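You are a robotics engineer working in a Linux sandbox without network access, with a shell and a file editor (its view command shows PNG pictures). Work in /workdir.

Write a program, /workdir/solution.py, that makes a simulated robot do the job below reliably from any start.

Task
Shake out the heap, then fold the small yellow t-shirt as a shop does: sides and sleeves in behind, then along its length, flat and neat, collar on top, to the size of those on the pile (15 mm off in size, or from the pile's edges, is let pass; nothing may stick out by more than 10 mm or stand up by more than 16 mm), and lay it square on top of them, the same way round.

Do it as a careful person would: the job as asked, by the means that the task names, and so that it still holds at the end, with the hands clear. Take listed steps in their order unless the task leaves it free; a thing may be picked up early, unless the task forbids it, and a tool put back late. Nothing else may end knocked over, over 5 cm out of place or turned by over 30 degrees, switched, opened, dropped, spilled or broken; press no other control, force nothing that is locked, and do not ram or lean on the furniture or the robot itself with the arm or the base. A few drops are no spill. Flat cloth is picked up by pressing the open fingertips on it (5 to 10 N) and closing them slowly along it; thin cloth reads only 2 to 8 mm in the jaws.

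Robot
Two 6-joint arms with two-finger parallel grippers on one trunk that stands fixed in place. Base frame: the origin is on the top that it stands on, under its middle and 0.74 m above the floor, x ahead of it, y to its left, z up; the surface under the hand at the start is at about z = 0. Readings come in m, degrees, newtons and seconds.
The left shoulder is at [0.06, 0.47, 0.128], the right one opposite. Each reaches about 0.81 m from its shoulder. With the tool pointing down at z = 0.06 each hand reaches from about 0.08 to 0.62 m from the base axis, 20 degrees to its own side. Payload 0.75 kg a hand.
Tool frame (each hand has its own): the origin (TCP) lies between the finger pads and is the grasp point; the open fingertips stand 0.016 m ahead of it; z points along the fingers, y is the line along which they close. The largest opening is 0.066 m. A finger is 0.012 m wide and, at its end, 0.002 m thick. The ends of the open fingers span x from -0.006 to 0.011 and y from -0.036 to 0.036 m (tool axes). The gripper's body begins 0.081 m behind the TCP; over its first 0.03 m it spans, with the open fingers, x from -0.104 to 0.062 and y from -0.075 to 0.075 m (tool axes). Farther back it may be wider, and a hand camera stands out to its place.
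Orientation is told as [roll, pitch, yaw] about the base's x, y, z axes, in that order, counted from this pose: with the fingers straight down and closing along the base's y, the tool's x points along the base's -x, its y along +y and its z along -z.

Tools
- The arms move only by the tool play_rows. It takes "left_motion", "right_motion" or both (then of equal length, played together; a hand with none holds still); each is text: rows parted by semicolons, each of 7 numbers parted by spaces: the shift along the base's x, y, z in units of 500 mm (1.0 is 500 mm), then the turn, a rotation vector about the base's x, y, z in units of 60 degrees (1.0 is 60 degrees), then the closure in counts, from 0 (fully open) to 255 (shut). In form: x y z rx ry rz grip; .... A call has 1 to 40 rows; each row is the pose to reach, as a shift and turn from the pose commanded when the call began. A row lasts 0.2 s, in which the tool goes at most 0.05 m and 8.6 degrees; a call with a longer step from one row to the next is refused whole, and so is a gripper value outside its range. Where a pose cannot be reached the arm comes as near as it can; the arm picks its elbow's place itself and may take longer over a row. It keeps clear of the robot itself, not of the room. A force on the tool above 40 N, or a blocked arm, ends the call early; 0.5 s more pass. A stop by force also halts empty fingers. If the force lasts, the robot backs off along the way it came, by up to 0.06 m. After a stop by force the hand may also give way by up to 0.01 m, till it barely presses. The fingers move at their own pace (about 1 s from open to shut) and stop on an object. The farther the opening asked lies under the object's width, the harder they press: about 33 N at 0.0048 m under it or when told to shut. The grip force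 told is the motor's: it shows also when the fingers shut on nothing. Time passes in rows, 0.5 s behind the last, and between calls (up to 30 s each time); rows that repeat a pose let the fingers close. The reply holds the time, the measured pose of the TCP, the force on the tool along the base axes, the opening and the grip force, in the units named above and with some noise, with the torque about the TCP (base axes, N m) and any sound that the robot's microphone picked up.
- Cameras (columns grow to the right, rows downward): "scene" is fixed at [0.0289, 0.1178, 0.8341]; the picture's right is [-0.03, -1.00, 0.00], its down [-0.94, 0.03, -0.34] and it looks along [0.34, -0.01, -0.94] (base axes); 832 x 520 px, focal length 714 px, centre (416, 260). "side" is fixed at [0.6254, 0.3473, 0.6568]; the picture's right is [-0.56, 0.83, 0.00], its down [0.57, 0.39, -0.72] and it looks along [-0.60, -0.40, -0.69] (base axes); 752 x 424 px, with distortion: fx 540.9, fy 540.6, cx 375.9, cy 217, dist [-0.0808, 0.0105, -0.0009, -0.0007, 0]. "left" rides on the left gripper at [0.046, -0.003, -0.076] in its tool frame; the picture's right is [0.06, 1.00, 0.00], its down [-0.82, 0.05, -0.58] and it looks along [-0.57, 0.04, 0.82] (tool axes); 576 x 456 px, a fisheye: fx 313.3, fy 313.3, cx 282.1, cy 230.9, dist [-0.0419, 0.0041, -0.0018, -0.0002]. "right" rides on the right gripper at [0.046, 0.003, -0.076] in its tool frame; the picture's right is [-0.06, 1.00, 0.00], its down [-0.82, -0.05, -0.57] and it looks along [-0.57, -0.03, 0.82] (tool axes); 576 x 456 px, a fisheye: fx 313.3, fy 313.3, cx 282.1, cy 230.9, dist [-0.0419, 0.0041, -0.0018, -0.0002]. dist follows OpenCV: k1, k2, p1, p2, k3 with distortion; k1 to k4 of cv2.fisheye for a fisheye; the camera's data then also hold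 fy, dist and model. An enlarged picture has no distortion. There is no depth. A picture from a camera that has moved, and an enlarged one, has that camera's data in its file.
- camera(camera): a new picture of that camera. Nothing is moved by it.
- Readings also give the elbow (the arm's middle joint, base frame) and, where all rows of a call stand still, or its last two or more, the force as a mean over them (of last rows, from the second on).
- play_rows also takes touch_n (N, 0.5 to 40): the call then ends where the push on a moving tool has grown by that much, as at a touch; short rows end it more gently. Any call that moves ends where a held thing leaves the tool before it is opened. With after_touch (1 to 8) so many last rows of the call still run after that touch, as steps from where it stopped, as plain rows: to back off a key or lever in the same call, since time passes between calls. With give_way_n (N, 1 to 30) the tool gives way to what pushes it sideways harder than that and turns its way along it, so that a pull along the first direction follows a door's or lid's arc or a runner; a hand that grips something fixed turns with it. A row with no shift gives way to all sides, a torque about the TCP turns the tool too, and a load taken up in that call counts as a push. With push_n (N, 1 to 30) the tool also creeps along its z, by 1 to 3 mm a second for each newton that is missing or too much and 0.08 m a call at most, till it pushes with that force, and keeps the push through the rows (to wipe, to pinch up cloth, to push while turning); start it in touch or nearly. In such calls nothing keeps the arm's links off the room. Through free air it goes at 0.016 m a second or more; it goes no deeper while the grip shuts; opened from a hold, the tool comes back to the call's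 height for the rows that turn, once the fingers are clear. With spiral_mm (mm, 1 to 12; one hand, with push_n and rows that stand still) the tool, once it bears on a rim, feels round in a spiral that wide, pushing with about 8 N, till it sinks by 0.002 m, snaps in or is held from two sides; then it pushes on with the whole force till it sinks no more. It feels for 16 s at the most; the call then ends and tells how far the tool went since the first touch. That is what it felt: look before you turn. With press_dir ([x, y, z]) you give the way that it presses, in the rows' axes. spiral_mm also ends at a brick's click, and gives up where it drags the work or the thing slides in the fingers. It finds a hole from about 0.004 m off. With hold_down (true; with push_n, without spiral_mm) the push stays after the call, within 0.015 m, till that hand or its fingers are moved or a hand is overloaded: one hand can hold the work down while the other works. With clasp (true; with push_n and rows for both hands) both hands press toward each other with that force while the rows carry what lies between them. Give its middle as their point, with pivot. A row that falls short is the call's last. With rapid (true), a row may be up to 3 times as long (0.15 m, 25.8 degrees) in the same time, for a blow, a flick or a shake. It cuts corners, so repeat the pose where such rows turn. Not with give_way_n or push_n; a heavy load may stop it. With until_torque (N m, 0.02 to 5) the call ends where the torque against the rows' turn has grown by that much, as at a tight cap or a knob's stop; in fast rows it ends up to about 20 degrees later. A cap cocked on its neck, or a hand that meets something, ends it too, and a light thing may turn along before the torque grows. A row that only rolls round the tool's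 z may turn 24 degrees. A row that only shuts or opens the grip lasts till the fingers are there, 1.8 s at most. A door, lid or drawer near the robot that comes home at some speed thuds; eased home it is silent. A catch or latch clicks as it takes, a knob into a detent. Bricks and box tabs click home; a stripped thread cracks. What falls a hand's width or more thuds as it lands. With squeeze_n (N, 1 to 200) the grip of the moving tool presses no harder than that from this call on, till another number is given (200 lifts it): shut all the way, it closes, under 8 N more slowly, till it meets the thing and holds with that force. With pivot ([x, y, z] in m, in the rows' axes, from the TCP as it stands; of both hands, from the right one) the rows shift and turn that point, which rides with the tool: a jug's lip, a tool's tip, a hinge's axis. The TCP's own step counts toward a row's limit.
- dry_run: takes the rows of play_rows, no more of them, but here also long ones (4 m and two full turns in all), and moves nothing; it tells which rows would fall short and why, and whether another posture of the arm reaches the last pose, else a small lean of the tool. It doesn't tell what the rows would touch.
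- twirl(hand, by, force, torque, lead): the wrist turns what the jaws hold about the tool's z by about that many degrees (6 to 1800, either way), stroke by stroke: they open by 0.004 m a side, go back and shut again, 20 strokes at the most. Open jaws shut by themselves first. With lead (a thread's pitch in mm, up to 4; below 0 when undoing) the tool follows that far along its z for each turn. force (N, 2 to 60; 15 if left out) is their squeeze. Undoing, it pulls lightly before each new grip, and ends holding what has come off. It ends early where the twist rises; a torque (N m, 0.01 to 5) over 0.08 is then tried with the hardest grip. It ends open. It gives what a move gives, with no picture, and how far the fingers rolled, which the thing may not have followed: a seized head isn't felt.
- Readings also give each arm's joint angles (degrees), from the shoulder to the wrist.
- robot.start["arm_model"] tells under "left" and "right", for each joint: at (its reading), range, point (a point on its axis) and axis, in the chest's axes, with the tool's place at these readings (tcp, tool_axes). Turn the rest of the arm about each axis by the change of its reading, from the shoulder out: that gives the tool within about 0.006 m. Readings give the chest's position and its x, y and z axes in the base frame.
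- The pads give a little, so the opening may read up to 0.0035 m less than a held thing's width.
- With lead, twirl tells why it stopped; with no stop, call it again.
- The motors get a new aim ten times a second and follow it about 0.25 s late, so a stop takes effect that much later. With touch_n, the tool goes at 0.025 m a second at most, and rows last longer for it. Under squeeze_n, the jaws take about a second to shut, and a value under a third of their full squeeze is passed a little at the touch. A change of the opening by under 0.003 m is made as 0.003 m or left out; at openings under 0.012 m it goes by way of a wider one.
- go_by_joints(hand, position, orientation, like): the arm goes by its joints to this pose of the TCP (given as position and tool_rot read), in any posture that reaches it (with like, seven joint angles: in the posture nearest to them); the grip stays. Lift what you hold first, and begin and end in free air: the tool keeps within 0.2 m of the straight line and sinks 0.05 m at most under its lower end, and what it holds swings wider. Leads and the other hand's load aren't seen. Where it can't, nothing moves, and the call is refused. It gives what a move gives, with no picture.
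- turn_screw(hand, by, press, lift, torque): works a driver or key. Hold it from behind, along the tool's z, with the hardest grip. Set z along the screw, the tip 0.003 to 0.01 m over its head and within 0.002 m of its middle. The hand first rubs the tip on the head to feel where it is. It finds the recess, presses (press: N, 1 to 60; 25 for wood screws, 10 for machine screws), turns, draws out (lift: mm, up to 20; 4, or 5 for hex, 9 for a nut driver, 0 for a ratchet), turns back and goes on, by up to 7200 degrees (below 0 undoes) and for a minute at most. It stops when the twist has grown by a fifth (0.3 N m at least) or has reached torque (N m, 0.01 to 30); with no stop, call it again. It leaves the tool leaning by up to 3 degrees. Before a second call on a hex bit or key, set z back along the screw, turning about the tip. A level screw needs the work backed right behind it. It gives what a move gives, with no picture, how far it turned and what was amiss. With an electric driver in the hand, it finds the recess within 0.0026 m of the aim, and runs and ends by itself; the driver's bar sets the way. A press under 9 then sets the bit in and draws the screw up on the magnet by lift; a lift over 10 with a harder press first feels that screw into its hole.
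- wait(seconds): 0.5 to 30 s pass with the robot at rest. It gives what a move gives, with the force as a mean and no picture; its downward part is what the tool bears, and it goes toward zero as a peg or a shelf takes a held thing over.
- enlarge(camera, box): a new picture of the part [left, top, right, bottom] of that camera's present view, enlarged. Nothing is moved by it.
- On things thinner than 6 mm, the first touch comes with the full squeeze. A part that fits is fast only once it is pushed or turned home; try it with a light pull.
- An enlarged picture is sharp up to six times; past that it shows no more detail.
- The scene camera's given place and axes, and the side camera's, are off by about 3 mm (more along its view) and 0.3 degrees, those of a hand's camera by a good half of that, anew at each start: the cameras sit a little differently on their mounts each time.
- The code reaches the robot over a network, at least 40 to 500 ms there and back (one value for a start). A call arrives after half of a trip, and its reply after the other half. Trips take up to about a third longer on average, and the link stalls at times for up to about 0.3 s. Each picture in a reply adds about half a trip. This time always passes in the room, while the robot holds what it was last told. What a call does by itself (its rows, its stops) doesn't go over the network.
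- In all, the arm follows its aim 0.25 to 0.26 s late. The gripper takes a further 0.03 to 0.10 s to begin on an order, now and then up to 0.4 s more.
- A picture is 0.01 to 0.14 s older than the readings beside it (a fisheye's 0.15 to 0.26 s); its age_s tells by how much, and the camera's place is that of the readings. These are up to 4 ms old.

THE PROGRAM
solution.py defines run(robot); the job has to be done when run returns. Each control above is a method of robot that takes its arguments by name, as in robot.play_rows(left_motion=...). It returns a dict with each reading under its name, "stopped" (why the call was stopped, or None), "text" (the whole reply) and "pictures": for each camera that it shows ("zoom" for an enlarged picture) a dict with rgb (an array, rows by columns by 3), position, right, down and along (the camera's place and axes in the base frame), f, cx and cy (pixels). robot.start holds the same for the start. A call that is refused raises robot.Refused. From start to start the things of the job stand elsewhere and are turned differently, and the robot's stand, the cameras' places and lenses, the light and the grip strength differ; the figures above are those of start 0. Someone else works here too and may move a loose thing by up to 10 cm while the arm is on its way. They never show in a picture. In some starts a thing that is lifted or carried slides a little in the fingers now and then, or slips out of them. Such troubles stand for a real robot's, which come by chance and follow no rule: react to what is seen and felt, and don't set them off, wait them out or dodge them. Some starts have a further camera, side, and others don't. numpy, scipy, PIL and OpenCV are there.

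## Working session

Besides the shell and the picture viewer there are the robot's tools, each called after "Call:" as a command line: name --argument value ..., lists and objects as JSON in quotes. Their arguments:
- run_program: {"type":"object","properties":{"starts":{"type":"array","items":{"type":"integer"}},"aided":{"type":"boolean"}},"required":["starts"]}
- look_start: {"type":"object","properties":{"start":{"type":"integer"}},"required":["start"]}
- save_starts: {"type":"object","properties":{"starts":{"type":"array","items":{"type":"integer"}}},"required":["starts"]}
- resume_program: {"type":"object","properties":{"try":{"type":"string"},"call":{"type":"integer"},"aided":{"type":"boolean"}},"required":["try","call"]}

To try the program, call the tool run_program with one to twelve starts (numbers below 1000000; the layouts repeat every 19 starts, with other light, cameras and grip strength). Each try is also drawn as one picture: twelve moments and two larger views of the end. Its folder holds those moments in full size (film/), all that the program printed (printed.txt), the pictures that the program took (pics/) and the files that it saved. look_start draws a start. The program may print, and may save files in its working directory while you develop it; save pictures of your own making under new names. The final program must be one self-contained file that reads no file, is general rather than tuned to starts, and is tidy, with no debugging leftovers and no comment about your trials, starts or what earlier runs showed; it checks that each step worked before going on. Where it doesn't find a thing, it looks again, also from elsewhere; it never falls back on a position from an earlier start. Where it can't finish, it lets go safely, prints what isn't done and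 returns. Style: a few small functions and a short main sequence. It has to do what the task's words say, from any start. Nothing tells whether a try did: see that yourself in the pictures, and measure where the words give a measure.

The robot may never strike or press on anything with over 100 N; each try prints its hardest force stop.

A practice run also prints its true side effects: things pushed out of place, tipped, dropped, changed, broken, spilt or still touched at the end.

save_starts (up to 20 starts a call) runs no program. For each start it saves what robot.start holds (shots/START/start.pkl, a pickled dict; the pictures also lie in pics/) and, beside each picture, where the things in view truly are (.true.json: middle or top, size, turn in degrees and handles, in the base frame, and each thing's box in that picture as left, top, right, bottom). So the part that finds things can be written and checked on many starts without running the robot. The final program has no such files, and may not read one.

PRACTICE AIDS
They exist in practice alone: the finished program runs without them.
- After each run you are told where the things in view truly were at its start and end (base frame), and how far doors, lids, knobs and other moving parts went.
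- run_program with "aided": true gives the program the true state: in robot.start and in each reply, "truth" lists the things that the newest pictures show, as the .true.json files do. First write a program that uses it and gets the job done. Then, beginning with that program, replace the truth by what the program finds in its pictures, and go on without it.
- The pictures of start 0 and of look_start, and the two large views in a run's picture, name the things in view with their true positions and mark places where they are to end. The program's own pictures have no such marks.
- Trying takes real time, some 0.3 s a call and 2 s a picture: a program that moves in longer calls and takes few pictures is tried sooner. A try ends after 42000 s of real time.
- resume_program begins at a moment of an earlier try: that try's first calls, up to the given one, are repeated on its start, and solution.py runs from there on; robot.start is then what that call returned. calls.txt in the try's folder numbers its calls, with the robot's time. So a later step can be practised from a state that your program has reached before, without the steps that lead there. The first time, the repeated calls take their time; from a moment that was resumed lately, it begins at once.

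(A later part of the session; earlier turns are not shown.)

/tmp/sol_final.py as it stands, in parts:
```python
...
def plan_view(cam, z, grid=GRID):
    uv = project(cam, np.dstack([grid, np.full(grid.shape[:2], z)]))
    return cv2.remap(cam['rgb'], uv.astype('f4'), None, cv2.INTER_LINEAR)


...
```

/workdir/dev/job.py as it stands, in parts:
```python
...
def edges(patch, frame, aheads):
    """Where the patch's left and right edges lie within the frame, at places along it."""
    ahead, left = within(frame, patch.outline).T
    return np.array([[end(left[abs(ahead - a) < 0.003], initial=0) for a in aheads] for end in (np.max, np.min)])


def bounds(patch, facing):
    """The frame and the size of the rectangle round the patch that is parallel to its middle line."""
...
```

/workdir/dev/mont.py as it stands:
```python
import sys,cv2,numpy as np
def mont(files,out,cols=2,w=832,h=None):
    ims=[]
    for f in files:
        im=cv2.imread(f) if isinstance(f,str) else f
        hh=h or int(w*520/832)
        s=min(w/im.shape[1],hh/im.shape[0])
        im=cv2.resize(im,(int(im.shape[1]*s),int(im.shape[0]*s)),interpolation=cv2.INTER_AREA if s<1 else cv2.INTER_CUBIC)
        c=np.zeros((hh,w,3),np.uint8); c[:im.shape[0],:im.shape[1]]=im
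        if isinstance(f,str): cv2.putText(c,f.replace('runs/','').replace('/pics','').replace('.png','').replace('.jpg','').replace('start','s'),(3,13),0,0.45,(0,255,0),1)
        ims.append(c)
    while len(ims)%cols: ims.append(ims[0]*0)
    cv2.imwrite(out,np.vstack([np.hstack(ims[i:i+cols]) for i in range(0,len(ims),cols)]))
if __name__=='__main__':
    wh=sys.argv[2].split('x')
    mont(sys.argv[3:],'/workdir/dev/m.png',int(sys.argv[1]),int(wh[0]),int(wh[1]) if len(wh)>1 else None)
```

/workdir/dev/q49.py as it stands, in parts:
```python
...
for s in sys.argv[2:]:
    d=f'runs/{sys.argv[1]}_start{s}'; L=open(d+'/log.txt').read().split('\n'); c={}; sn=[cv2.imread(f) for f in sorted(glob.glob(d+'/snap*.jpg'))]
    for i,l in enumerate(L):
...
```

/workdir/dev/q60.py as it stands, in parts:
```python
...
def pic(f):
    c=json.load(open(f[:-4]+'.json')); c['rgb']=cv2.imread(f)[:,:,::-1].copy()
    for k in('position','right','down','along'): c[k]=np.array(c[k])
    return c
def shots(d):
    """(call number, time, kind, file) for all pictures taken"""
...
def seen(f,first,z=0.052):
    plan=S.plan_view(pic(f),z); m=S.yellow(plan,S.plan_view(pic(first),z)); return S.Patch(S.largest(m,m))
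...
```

Call:
run_program --starts '[10096,10097,10098,10099,10100,10101,10102,10103,10104,10105,10106,10107]'

```text
start 10096: the program ran to its end; ended at 1518 s after 685 calls; force stops 0; side effects: none; picture: runs/039_start10096/film.png
truly, at the start (base frame, m): small yellow t-shirt middle [0.337, 0.096, 0.023], its own corners (two of the hem, then the upper outer ends) [[0.302, 0.012, 0.002], [0.391, 0.035, 0.015], [0.441, 0.091, 0.01], [0.234, 0.125, 0.001]], the middle of its top edge [0.426, 0.164, 0.013], 24% lying open; lens fluid bottle middle [0.345, -0.217, 0.037], turned -90.0 degrees; white dropper nozzle middle [0.275, -0.217, 0.014], turned 90.0 degrees; blue dropper cap middle [0.21, -0.217, 0.01], turned 90.0 degrees; folded green t-shirt middle [0.415, 0.385, 0.03], turned -104.0 degrees; folded orange t-shirt middle [0.42, 0.389, 0.01], turned -106.0 degrees; green tray middle [0.515, -0.31, 0.011], turned -90.0 degrees; red cloth middle [0.301, -0.399, 0.017], its own corners [[0.217, -0.335, 0.01], [0.269, -0.381, 0.001], [0.283, -0.527, 0.001], [0.404, -0.385, 0.001]], 29% lying open
truly, at the end (base frame, m): small yellow t-shirt middle [0.418, 0.386, 0.053], its own corners (two of the hem, then the upper outer ends) [[0.507, 0.371, 0.046], [0.494, 0.344, 0.052], [0.474, 0.396, 0.051], [0.458, 0.34, 0.061]], the middle of its top edge [0.495, 0.328, 0.048], 27% lying open; blue dropper cap middle [0.21, -0.217, 0.01], turned 90.0 degrees; white dropper nozzle middle [0.275, -0.217, 0.014], turned 90.0 degrees; folded green t-shirt middle [0.423, 0.383, 0.03], turned -112.0 degrees; lens fluid bottle middle [0.345, -0.217, 0.037], turned -90.0 degrees; red cloth middle [0.301, -0.399, 0.017], its own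 corners [[0.217, -0.335, 0.01], [0.269, -0.381, 0.001], [0.283, -0.527, 0.001], [0.404, -0.385, 0.001]], 29% lying open; folded orange t-shirt middle [0.422, 0.385, 0.01], turned -113.0 degrees; green tray middle [0.515, -0.31, 0.011], turned -90.0 degrees; nylon glide ring middle [0.12, -0.645, 0.006], turned 90.0 degrees
Sides folded in to 142 mm, the collar -8 mm from the middle.
Folded to 206 x 170 mm, up to 6 mm off the edges of the pile.
Beginning again: the folded shirt does not match the pile.
Sides folded in to 154 mm, the collar +9 mm from the middle.
Folded to 207 x 183 mm, up to 12 mm off the edges of the pile.
Beginning again: the folded shirt does not match the pile.
Sides folded in to 151 mm, the collar +5 mm from the middle.
Folded to 205 x 196 mm, up to 9 mm off the edges of the pile.
Beginning again: the collar does not lie neatly on top.
Sides folded in to 151 mm, the collar -0 mm from the middle.
Folded to 203 x 181 mm, up to 6 mm off the edges of the pile.
Done: folding the shirt neatly onto the pile.
Done: leaving the pile in its place.
Done: clearing the hands.

start 10097: the program ran to its end; ended at 1666 s after 709 calls; force stops 0; side effects: none; picture: runs/039_start10097/film.png
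truly, at the start (base frame, m): small yellow t-shirt middle [0.33, 0.115, 0.025], its own corners (two of the hem, then the upper outer ends) [[0.347, 0.089, 0.001], [0.426, 0.074, 0.002], [0.382, 0.052, 0.005], [0.283, 0.154, 0.008]], the middle of its top edge [0.352, 0.009, 0.002], 25% lying open; folded green t-shirt middle [0.417, 0.479, 0.03], turned -89.0 degrees; folded orange t-shirt middle [0.423, 0.485, 0.01], turned -92.0 degrees; lens fluid bottle middle [0.345, -0.217, 0.037], turned -90.0 degrees; white dropper nozzle middle [0.275, -0.217, 0.014], turned 90.0 degrees; blue dropper cap middle [0.21, -0.217, 0.01], turned 90.0 degrees
truly, at the end (base frame, m): small yellow t-shirt middle [0.416, 0.478, 0.052], its own corners (two of the hem, then the upper outer ends) [[0.533, 0.532, 0.053], [0.514, 0.444, 0.054], [0.475, 0.49, 0.046], [0.431, 0.431, 0.054]], the middle of its top edge [0.496, 0.445, 0.054], 26% lying open; blue dropper cap middle [0.21, -0.217, 0.01], turned 90.0 degrees; white dropper nozzle middle [0.275, -0.217, 0.014], turned 90.0 degrees; folded green t-shirt middle [0.424, 0.475, 0.03], turned -99.0 degrees; lens fluid bottle middle [0.345, -0.217, 0.037], turned -90.0 degrees; folded orange t-shirt middle [0.422, 0.477, 0.01], turned -100.0 degrees; red cloth middle [0.301, -0.399, 0.017], its own corners [[0.217, -0.335, 0.01], [0.269, -0.381, 0.001], [0.283, -0.527, 0.001], [0.403, -0.385, 0.001]], 29% lying open; green tray middle [0.515, -0.31, 0.011], turned -90.0 degrees; nylon glide ring middle [0.12, -0.645, 0.006], turned 90.0 degrees
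Sides folded in to 131 mm, the collar +1 mm from the middle.
Beginning again: the sides are not folded in evenly.
Sides folded in to 139 mm, the collar +16 mm from the middle.
Folded to 216 x 172 mm, up to 9 mm off the edges of the pile.
Beginning again: the folded shirt does not match the pile.
Sides folded in to 136 mm, the collar +8 mm from the middle.
Folded to 209 x 180 mm, up to 4 mm off the edges of the pile.
Beginning again: the folded shirt does not lie smooth.
Sides folded in to 135 mm, the collar +10 mm from the middle.
Folded to 201 x 162 mm, up to 10 mm off the edges of the pile.
Beginning again: the folded shirt does not match the pile.
Sides folded in to 143 mm, the collar -7 mm from the middle.
Folded to 205 x 183 mm, up to 8 mm off the edges of the pile.
Done: folding the shirt neatly onto the pile.
Done: leaving the pile in its place.
Done: clearing the hands.

start 10098: the program ran to its end; ended at 312 s after 125 calls; force stops 0; side effects: none; picture: runs/039_start10098/film.png
truly, at the start (base frame, m): small yellow t-shirt middle [0.341, 0.098, 0.023], its own corners (two of the hem, then the upper outer ends) [[0.347, 0.007, 0.002], [0.416, 0.067, 0.014], [0.436, 0.138, 0.01], [0.236, 0.079, 0.001]], the middle of its top edge [0.391, 0.198, 0.013], 24% lying open; lens fluid bottle middle [0.345, -0.217, 0.037], turned -90.0 degrees; white dropper nozzle middle [0.275, -0.217, 0.014], turned 90.0 degrees; blue dropper cap middle [0.21, -0.217, 0.01], turned 90.0 degrees; folded green t-shirt middle [0.323, 0.438, 0.03], turned -79.0 degrees; green tray middle [0.515, -0.31, 0.011], turned -90.0 degrees; folded orange t-shirt middle [0.327, 0.448, 0.01], turned -81.0 degrees; red cloth middle [0.301, -0.399, 0.017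], its own corners [[0.217, -0.335, 0.01], [0.269, -0.381, 0.001], [0.283, -0.527, 0.001], [0.403, -0.385, 0.001]], 29% lying open
truly, at the end (base frame, m): small yellow t-shirt middle [0.319, 0.433, 0.052], its own corners (two of the hem, then the upper outer ends) [[0.411, 0.45, 0.051], [0.409, 0.374, 0.053], [0.373, 0.461, 0.05], [0.345, 0.396, 0.059]], the middle of its top edge [0.413, 0.444, 0.052], 27% lying open; folded green t-shirt middle [0.325, 0.438, 0.03], turned -87.0 degrees; folded orange t-shirt middle [0.329, 0.442, 0.01], turned -88.0 degrees; blue dropper cap middle [0.21, -0.217, 0.01], turned 90.0 degrees; white dropper nozzle middle [0.275, -0.217, 0.014], turned 90.0 degrees; red cloth middle [0.301, -0.399, 0.017], its own corners [[0.217, -0.335, 0.01], [0.269, -0.381, 0.001], [0.283, -0.527, 0.001], [0.403, -0.385, 0.001]], 29% lying open; lens fluid bottle middle [0.345, -0.217, 0.037], turned -90.0 degrees; green tray middle [0.515, -0.31, 0.011], turned -90.0 degrees
Sides folded in to 149 mm, the collar +6 mm from the middle.
Folded to 208 x 184 mm, up to 7 mm off the edges of the pile.
Done: folding the shirt neatly onto the pile.
Done: leaving the pile in its place.
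Done: clearing the hands.

start 10099: the program ran to its end; ended at 2328 s after 929 calls; force stops 0; side effects: none; picture: runs/039_start10099/film.png
truly, at the start (base frame, m): small yellow t-shirt middle [0.345, 0.106, 0.023], its own corners (two of the hem, then the upper outer ends) [[0.421, 0.055, 0.002], [0.414, 0.147, 0.015], [0.369, 0.206, 0.01], [0.296, 0.01, 0.001]], the middle of its top edge [0.294, 0.205, 0.013], 24% lying open; folded green t-shirt middle [0.396, 0.43, 0.03], turned -60.0 degrees; lens fluid bottle middle [0.345, -0.217, 0.037], turned -90.0 degrees; white dropper nozzle middle [0.275, -0.217, 0.014], turned 90.0 degrees; folded orange t-shirt middle [0.397, 0.436, 0.01], turned -62.0 degrees; blue dropper cap middle [0.21, -0.217, 0.01], turned 90.0 degrees; green tray middle [0.515, -0.31, 0.011], turned -90.0 degrees; red cloth middle [0.301, -0.399, 0.017], its own corners [[0.217, -0.335, 0.01], [0.269, -0.381, 0.001], [0.283, -0.527, 0.001], [0.403, -0.385, 0.001]], 29% lying open
truly, at the end (base frame, m): small yellow t-shirt middle [0.385, 0.403, 0.054], its own corners (two of the hem, then the upper outer ends) [[0.447, 0.42, 0.044], [0.456, 0.386, 0.053], [0.448, 0.43, 0.047], [0.451, 0.395, 0.056]], the middle of its top edge [0.478, 0.456, 0.042], 28% lying open; blue dropper cap middle [0.21, -0.217, 0.01], turned 90.0 degrees; folded green t-shirt middle [0.396, 0.416, 0.03], turned -69.0 degrees; white dropper nozzle middle [0.275, -0.217, 0.014], turned 90.0 degrees; folded orange t-shirt middle [0.396, 0.425, 0.01], turned -71.0 degrees; red cloth middle [0.301, -0.399, 0.017], its own corners [[0.217, -0.335, 0.01], [0.269, -0.381, 0.001], [0.283, -0.527, 0.001], [0.403, -0.385,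 0.001]], 29% lying open; lens fluid bottle middle [0.345, -0.217, 0.037], turned -90.0 degrees; green tray middle [0.515, -0.31, 0.011], turned -90.0 degrees
Taking a new hold: the fingers caught no cloth.
Sides folded in to 173 mm, the collar +35 mm from the middle.
Beginning again: the sides are not folded in evenly.
Sides folded in to 158 mm, the collar +29 mm from the middle.
Beginning again: the sides are not folded in evenly.
Sides folded in to 155 mm, the collar +18 mm from the middle.
Beginning again: the sides are not folded in evenly.
Sides folded in to 126 mm, the collar -1 mm from the middle.
Beginning again: the sides are not folded in evenly.
Sides folded in to 143 mm, the collar +13 mm from the middle.
Folded to 207 x 181 mm, up to 7 mm off the edges of the pile.
Beginning again: the folded shirt does not lie smooth.
Sides folded in to 123 mm, the collar -1 mm from the middle.
Beginning again: the sides are not folded in evenly.
Sides folded in to 148 mm, the collar -0 mm from the middle.
Folded to 206 x 187 mm, up to 10 mm off the edges of the pile.
Done: folding the shirt neatly onto the pile.
Done: leaving the pile in its place.
Done: clearing the hands.

start 10100: the program ran to its end; ended at 305 s after 139 calls; force stops 0; side effects: none; picture: runs/039_start10100/film.png
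truly, at the start (base frame, m): small yellow t-shirt middle [0.342, 0.114, 0.025], its own corners (two of the hem, then the upper outer ends) [[0.325, 0.087, 0.001], [0.343, 0.009, 0.002], [0.305, 0.041, 0.005], [0.359, 0.172, 0.008]], the middle of its top edge [0.253, 0.052, 0.002], 25% lying open; folded green t-shirt middle [0.332, 0.452, 0.03], turned -101.0 degrees; folded orange t-shirt middle [0.336, 0.455, 0.01], turned -104.0 degrees; lens fluid bottle middle [0.345, -0.217, 0.037], turned -90.0 degrees; white dropper nozzle middle [0.275, -0.217, 0.014], turned 90.0 degrees; blue dropper cap middle [0.21, -0.217, 0.01], turned 90.0 degrees; green tray middle [0.515, -0.31, 0.011], turned -90.0 degrees; red cloth middle [0.301, -0.399, 0.017], its own corners [[0.217, -0.335, 0.01], [0.269, -0.381, 0.001], [0.283, -0.527, 0.001], [0.403, -0.385, 0.001]], 29% lying open
truly, at the end (base frame, m): small yellow t-shirt middle [0.331, 0.465, 0.052], its own corners (two of the hem, then the upper outer ends) [[0.445, 0.527, 0.043], [0.428, 0.442, 0.055], [0.381, 0.495, 0.057], [0.36, 0.427, 0.059]], the middle of its top edge [0.416, 0.45, 0.06], 26% lying open; folded green t-shirt middle [0.339, 0.467, 0.03], turned -95.0 degrees; folded orange t-shirt middle [0.344, 0.466, 0.01], turned -95.0 degrees; blue dropper cap middle [0.21, -0.217, 0.01], turned 90.0 degrees; white dropper nozzle middle [0.275, -0.217, 0.014], turned 90.0 degrees; red cloth middle [0.301, -0.399, 0.017], its own corners [[0.217, -0.335, 0.01], [0.269, -0.381, 0.001], [0.283, -0.527, 0.001], [0.403, -0.385, 0.001]], 29% lying open; lens fluid bottle middle [0.345, -0.217, 0.037], turned -90.0 degrees; green tray middle [0.515, -0.31, 0.011], turned -90.0 degrees
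Sides folded in to 143 mm, the collar +3 mm from the middle.
Folded to 212 x 176 mm, up to 10 mm off the edges of the pile.
Done: folding the shirt neatly onto the pile.
Done: leaving the pile in its place.
Done: clearing the hands.

start 10101: the program ran to its end; ended at 331 s after 133 calls; force stops 0; side effects: none; picture: runs/039_start10101/film.png
truly, at the start (base frame, m): small yellow t-shirt middle [0.329, 0.098, 0.023], its own corners (two of the hem, then the upper outer ends) [[0.239, 0.078, 0.002], [0.31, 0.019, 0.014], [0.383, 0.01, 0.01], [0.294, 0.199, 0.001]], the middle of its top edge [0.435, 0.064, 0.013], 24% lying open; lens fluid bottle middle [0.345, -0.217, 0.037], turned -90.0 degrees; white dropper nozzle middle [0.275, -0.217, 0.014], turned 90.0 degrees; blue dropper cap middle [0.21, -0.217, 0.01], turned 90.0 degrees; folded green t-shirt middle [0.322, 0.454, 0.03], turned -95.0 degrees; folded orange t-shirt middle [0.327, 0.458, 0.01], turned -97.0 degrees; green tray middle [0.515, -0.31, 0.011], turned -90.0 degrees; red cloth middle [0.301, -0.399, 0.017], its own corners [[0.217, -0.335, 0.01], [0.269, -0.381, 0.001], [0.283, -0.527, 0.001], [0.403, -0.385, 0.001]], 29% lying open
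truly, at the end (base frame, m): small yellow t-shirt middle [0.318, 0.462, 0.052], its own corners (two of the hem, then the upper outer ends) [[0.427, 0.493, 0.052], [0.401, 0.414, 0.046], [0.376, 0.506, 0.052], [0.365, 0.415, 0.057]], the middle of its top edge [0.412, 0.445, 0.046], 27% lying open; folded green t-shirt middle [0.33, 0.46, 0.03], turned -95.0 degrees; folded orange t-shirt middle [0.334, 0.459, 0.01], turned -95.0 degrees; blue dropper cap middle [0.21, -0.217, 0.01], turned 90.0 degrees; white dropper nozzle middle [0.275, -0.217, 0.014], turned 90.0 degrees; red cloth middle [0.301, -0.399, 0.017], its own corners [[0.217, -0.335, 0.01], [0.269, -0.381, 0.001], [0.283, -0.527, 0.001], [0.403, -0.385, 0.001]], 29% lying open; lens fluid bottle middle [0.345, -0.217, 0.037], turned -90.0 degrees; green tray middle [0.515, -0.31, 0.011], turned -90.0 degrees
Sides folded in to 143 mm, the collar +2 mm from the middle.
Folded to 206 x 181 mm, up to 11 mm off the edges of the pile.
Done: folding the shirt neatly onto the pile.
Done: leaving the pile in its place.
Done: clearing the hands.

start 10102: the program ran to its end; ended at 311 s after 146 calls; force stops 0; side effects: none; picture: runs/039_start10102/film.png
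truly, at the start (base frame, m): small yellow t-shirt middle [0.325, 0.111, 0.025], its own corners (two of the hem, then the upper outer ends) [[0.354, 0.097, 0.001], [0.43, 0.124, 0.002], [0.402, 0.083, 0.005], [0.266, 0.122, 0.008]], the middle of its top edge [0.397, 0.03, 0.002], 25% lying open; folded green t-shirt middle [0.416, 0.441, 0.03], turned -122.0 degrees; lens fluid bottle middle [0.345, -0.217, 0.037], turned -90.0 degrees; folded orange t-shirt middle [0.417, 0.446, 0.01], turned -124.0 degrees; white dropper nozzle middle [0.275, -0.217, 0.014], turned 90.0 degrees; blue dropper cap middle [0.21, -0.217, 0.01], turned 90.0 degrees; green tray middle [0.515, -0.31, 0.011], turned -90.0 degrees; red cloth middle [0.301, -0.399, 0.017], its own corners [[0.217, -0.335, 0.01], [0.269, -0.381, 0.001], [0.283, -0.527, 0.001], [0.404, -0.385, 0.001]], 29% lying open
truly, at the end (base frame, m): small yellow t-shirt middle [0.413, 0.449, 0.054], its own corners (two of the hem, then the upper outer ends) [[0.526, 0.447, 0.051], [0.476, 0.384, 0.045], [0.488, 0.448, 0.051], [0.435, 0.399, 0.064]], the middle of its top edge [0.483, 0.384, 0.042], 27% lying open; blue dropper cap middle [0.21, -0.217, 0.01], turned 90.0 degrees; white dropper nozzle middle [0.275, -0.217, 0.014], turned 90.0 degrees; folded green t-shirt middle [0.425, 0.446, 0.03], turned -129.0 degrees; red cloth middle [0.301, -0.399, 0.017], its own corners [[0.217, -0.335, 0.01], [0.269, -0.381, 0.001], [0.283, -0.527, 0.001], [0.404, -0.385, 0.001]], 29% lying open; lens fluid bottle middle [0.345, -0.217, 0.037], turned -90.0 degrees; folded orange t-shirt middle [0.421, 0.449, 0.01], turned -130.0 degrees; green tray middle [0.515, -0.31, 0.011], turned -90.0 degrees
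Sides folded in to 151 mm, the collar -14 mm from the middle.
Folded to 209 x 184 mm, up to 10 mm off the edges of the pile.
Done: folding the shirt neatly onto the pile.
Done: leaving the pile in its place.
Done: clearing the hands.

start 10103: the program ran to its end; ended at 708 s after 332 calls; force stops 0; side effects: none; picture: runs/039_start10103/film.png
truly, at the start (base frame, m): small yellow t-shirt middle [0.326, 0.101, 0.023], its own corners (two of the hem, then the upper outer ends) [[0.237, 0.119, 0.002], [0.278, 0.036, 0.014], [0.341, -0.001, 0.01], [0.335, 0.208, 0.001]], the middle of its top edge [0.411, 0.028, 0.013], 24% lying open; lens fluid bottle middle [0.345, -0.217, 0.037], turned -90.0 degrees; white dropper nozzle middle [0.275, -0.217, 0.014], turned 90.0 degrees; blue dropper cap middle [0.21, -0.217, 0.01], turned 90.0 degrees; folded green t-shirt middle [0.318, 0.465, 0.03], turned -102.0 degrees; folded orange t-shirt middle [0.322, 0.469, 0.01], turned -105.0 degrees; green tray middle [0.515, -0.31, 0.011], turned -90.0 degrees; red cloth middle [0.301, -0.399, 0.017], its own corners [[0.217, -0.335, 0.01], [0.269, -0.381, 0.001], [0.283, -0.527, 0.001], [0.404, -0.385, 0.001]], 29% lying open
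truly, at the end (base frame, m): small yellow t-shirt middle [0.313, 0.468, 0.052], its own corners (two of the hem, then the upper outer ends) [[0.401, 0.504, 0.048], [0.394, 0.448, 0.049], [0.371, 0.516, 0.054], [0.362, 0.417, 0.06]], the middle of its top edge [0.411, 0.451, 0.042], 27% lying open; folded green t-shirt middle [0.317, 0.465, 0.03], turned -95.0 degrees; folded orange t-shirt middle [0.321, 0.468, 0.01], turned -96.0 degrees; blue dropper cap middle [0.21, -0.217, 0.01], turned 90.0 degrees; white dropper nozzle middle [0.275, -0.217, 0.014], turned 90.0 degrees; red cloth middle [0.301, -0.399, 0.017], its own corners [[0.217, -0.335, 0.01], [0.269, -0.381, 0.001], [0.283, -0.527, 0.001], [0.404, -0.385, 0.001]], 29% lying open; lens fluid bottle middle [0.345, -0.217, 0.037], turned -90.0 degrees; green tray middle [0.515, -0.31, 0.011], turned -90.0 degrees; nylon glide ring middle [0.12, -0.645, 0.006], turned 90.0 degrees
Sides folded in to 139 mm, the collar -5 mm from the middle.
Folded to 206 x 165 mm, up to 9 mm off the edges of the pile.
Beginning again: the folded shirt does not match the pile.
Sides folded in to 140 mm, the collar -1 mm from the middle.
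Folded to 207 x 177 mm, up to 5 mm off the edges of the pile.
Done: folding the shirt neatly onto the pile.
Done: leaving the pile in its place.
Done: clearing the hands.

start 10104: the program ran to its end; ended at 631 s after 248 calls; force stops 0; side effects: none; picture: runs/039_start10104/film.png
truly, at the start (base frame, m): small yellow t-shirt middle [0.338, 0.114, 0.023], its own corners (two of the hem, then the upper outer ends) [[0.414, 0.165, 0.002], [0.327, 0.194, 0.014], [0.256, 0.176, 0.01], [0.407, 0.032, 0.001]], the middle of its top edge [0.227, 0.106, 0.013], 24% lying open; lens fluid bottle middle [0.345, -0.217, 0.037], turned -90.0 degrees; white dropper nozzle middle [0.275, -0.217, 0.014], turned 90.0 degrees; blue dropper cap middle [0.21, -0.217, 0.01], turned 90.0 degrees; folded green t-shirt middle [0.385, 0.462, 0.03], turned -105.0 degrees; folded orange t-shirt middle [0.389, 0.465, 0.01], turned -107.0 degrees; green tray middle [0.515, -0.31, 0.011], turned -90.0 degrees
truly, at the end (base frame, m): small yellow t-shirt middle [0.377, 0.468, 0.052], its own corners (two of the hem, then the upper outer ends) [[0.475, 0.456, 0.05], [0.451, 0.374, 0.05], [0.433, 0.489, 0.05], [0.4, 0.418, 0.056]], the middle of its top edge [0.465, 0.44, 0.049], 27% lying open; folded green t-shirt middle [0.382, 0.464, 0.03], turned -114.0 degrees; blue dropper cap middle [0.21, -0.217, 0.01], turned 90.0 degrees; folded orange t-shirt middle [0.38, 0.464, 0.01], turned -116.0 degrees; white dropper nozzle middle [0.275, -0.217, 0.014], turned 90.0 degrees; red cloth middle [0.301, -0.399, 0.017], its own corners [[0.217, -0.335, 0.01], [0.269, -0.381, 0.001], [0.283, -0.527, 0.001], [0.403, -0.385, 0.001]], 29% lying open;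 lens fluid bottle middle [0.345, -0.217, 0.037], turned -90.0 degrees; green tray middle [0.515, -0.31, 0.011], turned -90.0 degrees
Sides folded in to 134 mm, the collar -16 mm from the middle.
Beginning again: the sides are not folded in evenly.
Sides folded in to 147 mm, the collar +8 mm from the middle.
Folded to 204 x 178 mm, up to 4 mm off the edges of the pile.
Done: folding the shirt neatly onto the pile.
Done: leaving the pile in its place.
Done: clearing the hands.

start 10105: the program ran to its end; ended at 1888 s after 767 calls; force stops 0; side effects: none; picture: runs/039_start10105/film.png
truly, at the start (base frame, m): small yellow t-shirt middle [0.346, 0.108, 0.025], its own corners (two of the hem, then the upper outer ends) [[0.316, 0.096, 0.001], [0.286, 0.022, 0.002], [0.274, 0.07, 0.005], [0.394, 0.146, 0.008]], the middle of its top edge [0.237, 0.109, 0.002], 25% lying open; folded green t-shirt middle [0.434, 0.466, 0.03], turned -114.0 degrees; folded orange t-shirt middle [0.437, 0.467, 0.01], turned -117.0 degrees; lens fluid bottle middle [0.345, -0.217, 0.037], turned -90.0 degrees; white dropper nozzle middle [0.275, -0.217, 0.014], turned 90.0 degrees; blue dropper cap middle [0.21, -0.217, 0.01], turned 90.0 degrees; green tray middle [0.515, -0.31, 0.011], turned -90.0 degrees; red cloth middle [0.301, -0.399, 0.017], its own corners [[0.217, -0.335, 0.01], [0.269, -0.381, 0.001], [0.283, -0.527, 0.001], [0.404, -0.385, 0.001]], 29% lying open
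truly, at the end (base frame, m): small yellow t-shirt middle [0.455, 0.453, 0.054], its own corners (two of the hem, then the upper outer ends) [[0.542, 0.427, 0.044], [0.526, 0.411, 0.051], [0.486, 0.41, 0.064], [0.53, 0.463, 0.058]], the middle of its top edge [0.523, 0.386, 0.042], 27% lying open; blue dropper cap middle [0.21, -0.217, 0.01], turned 90.0 degrees; white dropper nozzle middle [0.275, -0.217, 0.014], turned 90.0 degrees; red cloth middle [0.301, -0.399, 0.017], its own corners [[0.217, -0.335, 0.01], [0.269, -0.381, 0.001], [0.283, -0.527, 0.001], [0.404, -0.385, 0.001]], 29% lying open; lens fluid bottle middle [0.345, -0.217, 0.037], turned -90.0 degrees; folded green t-shirt middle [0.462, 0.45, 0.03], turned -123.0 degrees; folded orange t-shirt middle [0.459, 0.453, 0.01], turned -124.0 degrees; green tray middle [0.515, -0.31, 0.011], turned -90.0 degrees
Sides folded in to 160 mm, the collar +11 mm from the middle.
Beginning again: the sides are not folded in evenly.
Sides folded in to 158 mm, the collar +17 mm from the middle.
Beginning again: the sides are not folded in evenly.
Sides folded in to 186 mm, the collar +17 mm from the middle.
Beginning again: the sides are not folded in evenly.
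Sides folded in to 129 mm, the collar -17 mm from the middle.
Beginning again: the sides are not folded in evenly.
Sides folded in to 157 mm, the collar -2 mm from the middle.
Beginning again: the sides are not folded in evenly.
Sides folded in to 153 mm, the collar +18 mm from the middle.
Beginning again: the sides are not folded in evenly.
Sides folded in to 140 mm, the collar -7 mm from the middle.
Folded to 202 x 187 mm, up to 4 mm off the edges of the pile.
Done: folding the shirt neatly onto the pile.
Done: leaving the pile in its place.
Done: clearing the hands.

start 10106: the program ran to its end; ended at 1348 s after 556 calls; force stops 0; side effects: none; picture: runs/039_start10106/film.png
truly, at the start (base frame, m): small yellow t-shirt middle [0.326, 0.099, 0.025], its own corners (two of the hem, then the upper outer ends) [[0.35, 0.119, 0.001], [0.359, 0.199, 0.002], [0.384, 0.156, 0.005], [0.29, 0.05, 0.008]], the middle of its top edge [0.43, 0.129, 0.002], 25% lying open; lens fluid bottle middle [0.345, -0.217, 0.037], turned -90.0 degrees; white dropper nozzle middle [0.275, -0.217, 0.014], turned 90.0 degrees; blue dropper cap middle [0.21, -0.217, 0.01], turned 90.0 degrees; folded green t-shirt middle [0.347, 0.374, 0.03], turned -67.0 degrees; folded orange t-shirt middle [0.349, 0.385, 0.01], turned -70.0 degrees; green tray middle [0.515, -0.31, 0.011], turned -90.0 degrees; red cloth middle [0.301, -0.399, 0.017], its own corners [[0.217, -0.335, 0.01], [0.269, -0.381, 0.001], [0.283, -0.527, 0.001], [0.404, -0.385, 0.001]], 29% lying open
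truly, at the end (base frame, m): small yellow t-shirt middle [0.351, 0.372, 0.053], its own corners (two of the hem, then the upper outer ends) [[0.445, 0.435, 0.047], [0.435, 0.361, 0.052], [0.374, 0.379, 0.058], [0.407, 0.351, 0.056]], the middle of its top edge [0.439, 0.394, 0.05], 27% lying open; blue dropper cap middle [0.21, -0.217, 0.01], turned 90.0 degrees; folded green t-shirt middle [0.354, 0.375, 0.03], turned -77.0 degrees; white dropper nozzle middle [0.275, -0.217, 0.014], turned 90.0 degrees; folded orange t-shirt middle [0.353, 0.385, 0.01], turned -78.0 degrees; lens fluid bottle middle [0.345, -0.217, 0.037], turned -90.0 degrees; red cloth middle [0.301, -0.399, 0.017], its own corners [[0.217, -0.335, 0.01], [0.269, -0.381, 0.001], [0.283, -0.527, 0.001], [0.404, -0.385, 0.001]], 29% lying open; green tray middle [0.515, -0.31, 0.011], turned -90.0 degrees
Sides folded in to 145 mm, the collar -11 mm from the middle.
Folded to 207 x 166 mm, up to 11 mm off the edges of the pile.
Beginning again: the folded shirt does not match the pile.
Sides folded in to 138 mm, the collar -11 mm from the middle.
Folded to 207 x 189 mm, up to 12 mm off the edges of the pile.
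Beginning again: the folded shirt does not match the pile.
Sides folded in to 143 mm, the collar +14 mm from the middle.
Folded to 210 x 178 mm, up to 6 mm off the edges of the pile.
Done: folding the shirt neatly onto the pile.
Done: leaving the pile in its place.
Done: clearing the hands.

start 10107: the program ran to its end; ended at 649 s after 302 calls; force stops 0; side effects: none; picture: runs/039_start10107/film.png
truly, at the start (base frame, m): small yellow t-shirt middle [0.342, 0.096, 0.025], its own corners (two of the hem, then the upper outer ends) [[0.32, 0.119, 0.001], [0.24, 0.121, 0.002], [0.28, 0.15, 0.005], [0.394, 0.065, 0.008]], the middle of its top edge [0.303, 0.197, 0.002], 25% lying open; lens fluid bottle middle [0.345, -0.217, 0.037], turned -90.0 degrees; folded green t-shirt middle [0.339, 0.39, 0.03], turned -105.0 degrees; folded orange t-shirt middle [0.343, 0.393, 0.01], turned -107.0 degrees; white dropper nozzle middle [0.275, -0.217, 0.014], turned 90.0 degrees; blue dropper cap middle [0.21, -0.217, 0.01], turned 90.0 degrees; green tray middle [0.515, -0.31, 0.011], turned -90.0 degrees; red cloth middle [0.301, -0.399, 0.017], its own corners [[0.217, -0.335, 0.01], [0.269, -0.381, 0.001], [0.283, -0.527, 0.001], [0.403, -0.385, 0.001]], 29% lying open
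truly, at the end (base frame, m): small yellow t-shirt middle [0.328, 0.411, 0.054], its own corners (two of the hem, then the upper outer ends) [[0.432, 0.416, 0.055], [0.423, 0.388, 0.05], [0.386, 0.467, 0.044], [0.363, 0.357, 0.06]], the middle of its top edge [0.401, 0.35, 0.059], 25% lying open; folded green t-shirt middle [0.332, 0.405, 0.03], turned -108.0 degrees; blue dropper cap middle [0.21, -0.217, 0.01], turned 90.0 degrees; folded orange t-shirt middle [0.334, 0.406, 0.01], turned -109.0 degrees; white dropper nozzle middle [0.275, -0.217, 0.014], turned 90.0 degrees; lens fluid bottle middle [0.345, -0.217, 0.037], turned -90.0 degrees; red cloth middle [0.301, -0.399, 0.017], its own corners [[0.217, -0.335, 0.01], [0.269, -0.381, 0.001], [0.283, -0.527, 0.001], [0.403, -0.385, 0.001]], 29% lying open; green tray middle [0.515, -0.31, 0.011], turned -90.0 degrees
Sides folded in to 151 mm, the collar -17 mm from the middle.
Folded to 209 x 190 mm, up to 7 mm off the edges of the pile.
Beginning again: the collar does not lie neatly on top.
Sides folded in to 138 mm, the collar -9 mm from the middle.
Folded to 202 x 173 mm, up to 5 mm off the edges of the pile.
Done: folding the shirt neatly onto the pile.
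Done: leaving the pile in its place.
Done: clearing the hands.
```

```bash
cd /workdir; cmp solution.py dev/solution_038.py; python3 dev/q60.py 039
```

```text
10096 156_scene.png [206. 170.] [7. 6.] 12.7  206 x 170 mm, up to 6 mm off the edges of the pile. match
10096 367_scene.png [207. 183.] [9. 8.] 6.7  207 x 183 mm, up to 12 mm off the edges of the pile. match
10096 548_scene.png [205. 196.] [ 8. 11.] 9.1  205 x 196 mm, up to 9 mm off the edges of the pile. collar
10096 698_scene.png [203. 181.] [9. 9.] 6.5  203 x 181 mm, up to 6 mm off the edges of the pile. OK
10097 255_scene.png [217. 172.] [ 4. 10.] 9.5  216 x 172 mm, up to 9 mm off the edges of the pile. match
10097 407_scene.png [209. 180.] [5. 7.] 47.4  209 x 180 mm, up to 4 mm off the edges of the pile. smooth
10097 573_scene.png [201. 162.] [4. 8.] 9.9  201 x 162 mm, up to 10 mm off the edges of the pile. match
10097 723_scene.png [205. 183.] [12. 10.] 9.8  205 x 183 mm, up to 8 mm off the edges of the pile. OK
10098 135_scene.png [208. 184.] [ 7. 10.] 7.4  208 x 184 mm, up to 7 mm off the edges of the pile. OK
10099 666_scene.png [207. 181.] [ 8. 10.] 77.6  207 x 181 mm, up to 7 mm off the edges of the pile. smooth
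10099 946_scene.png [206. 187.] [ 4. 10.] 6.9  206 x 187 mm, up to 10 mm off the edges of the pile. OK
10100 148_scene.png [212. 176.] [5. 8.] 7.9  212 x 176 mm, up to 10 mm off the edges of the pile. OK
10101 144_scene.png [206. 181.] [9. 5.] 5.5  206 x 181 mm, up to 11 mm off the edges of the pile. OK
10102 153_scene.png [209. 184.] [9. 5.] 6.6  209 x 184 mm, up to 10 mm off the edges of the pile. OK
10103 197_scene.png [206. 165.] [4. 5.] 80.4  206 x 165 mm, up to 9 mm off the edges of the pile. match
10103 348_scene.png [207. 177.] [10.  8.] 6.1  207 x 177 mm, up to 5 mm off the edges of the pile. OK
10104 262_scene.png [204. 178.] [ 7. 10.] 7.8  204 x 178 mm, up to 4 mm off the edges of the pile. OK
10105 783_scene.png [202. 187.] [11. 11.] 7.0  202 x 187 mm, up to 4 mm off the edges of the pile. OK
10106 168_scene.png [207. 166.] [4. 7.] 9.4  207 x 166 mm, up to 11 mm off the edges of the pile. match
10106 326_scene.png [207. 189.] [10. 13.] 16.9  207 x 189 mm, up to 12 mm off the edges of the pile. match
10106 572_scene.png [210. 178.] [7. 6.] 8.4  210 x 178 mm, up to 6 mm off the edges of the pile. OK
10107 160_scene.png [209. 190.] [8. 9.] 35.7  209 x 190 mm, up to 7 mm off the edges of the pile. collar
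10107 320_scene.png [202. 173.] [9. 9.] 8.0  202 x 173 mm, up to 5 mm off the edges of the pile. OK
```

View /workdir/dev/m.png

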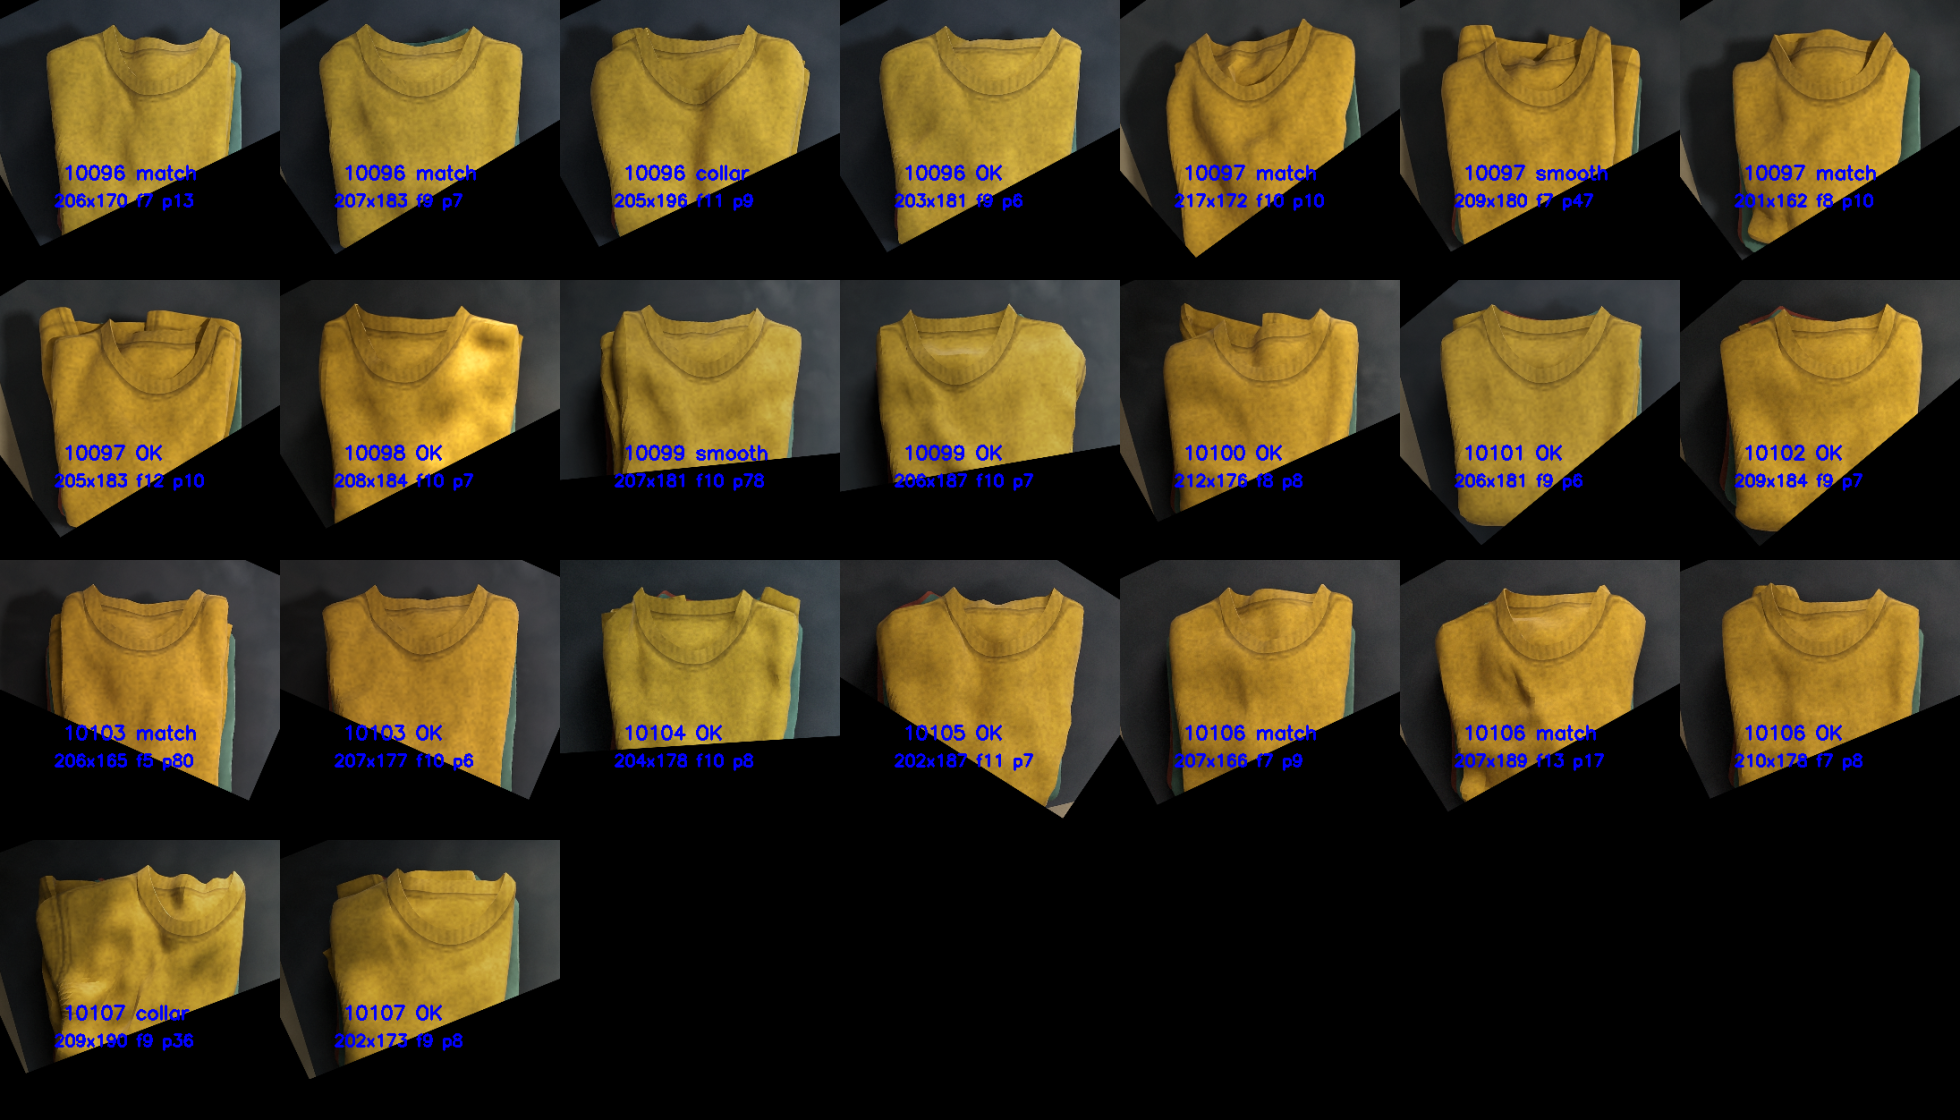

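```bash
cd /workdir
cat > dev/q67.py <<'E'
"""flat / one side / strip triples of unaided runs"""
from q60 import *
ims=[]
for s in sys.argv[2:]:
    d=f'runs/{sys.argv[1]}_start{s}'; calls,sh=shots(d); first=sh[0][3]
    sc=[x for x in sh if 'scene' in x[3] or 'zoom' in x[3]]
    for j,x in enumerate(sc[:-2]):
        if x[2]!='enlarge' or sc[j+1][2]!='camera' or sc[j+2][2]!='camera' or not 15<sc[j+1][1]-x[1]<60 or not 15<sc[j+2][1]-sc[j+1][1]<60: continue
        ps=[seen(y[3],first,0.006) for y in (sc[j-1],sc[j+1],sc[j+2])]
        if ps[0].area<.1 or ps[2].area>.08: continue
        row=[]
        for y,(y0,y1) in zip((sc[j-1],sc[j+1],sc[j+2]),((.28,-.2),(.24,-.12),(.12,-.13))):
            g=np.dstack(np.mgrid[.55:.1:-.0015,y0:y1:-.0015]); v=S.plan_view(pic(y[3]),.006,g)[:,:,::-1]; row.append(v)
        im=np.hstack(row); im=(im*(170/np.median(row[0][150:200,130:190,2]))).clip(0,255).astype('u1').copy()
        sf,_=S.bounds(ps[2],0); e=S.edges(ps[2],sf,np.linspace(.155,-.155,32))
        cv2.putText(im,f'{s} w{np.median((e[0]-e[1])[:19])*1000:.0f}',(90,230),0,.7,(255,0,0),2); ims.append(im)
mont(ims,'dev/m.png',3,640,265)
E
python3 dev/q67.py 039 10099 10105 10104 10097
```

```text
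(no output)
```

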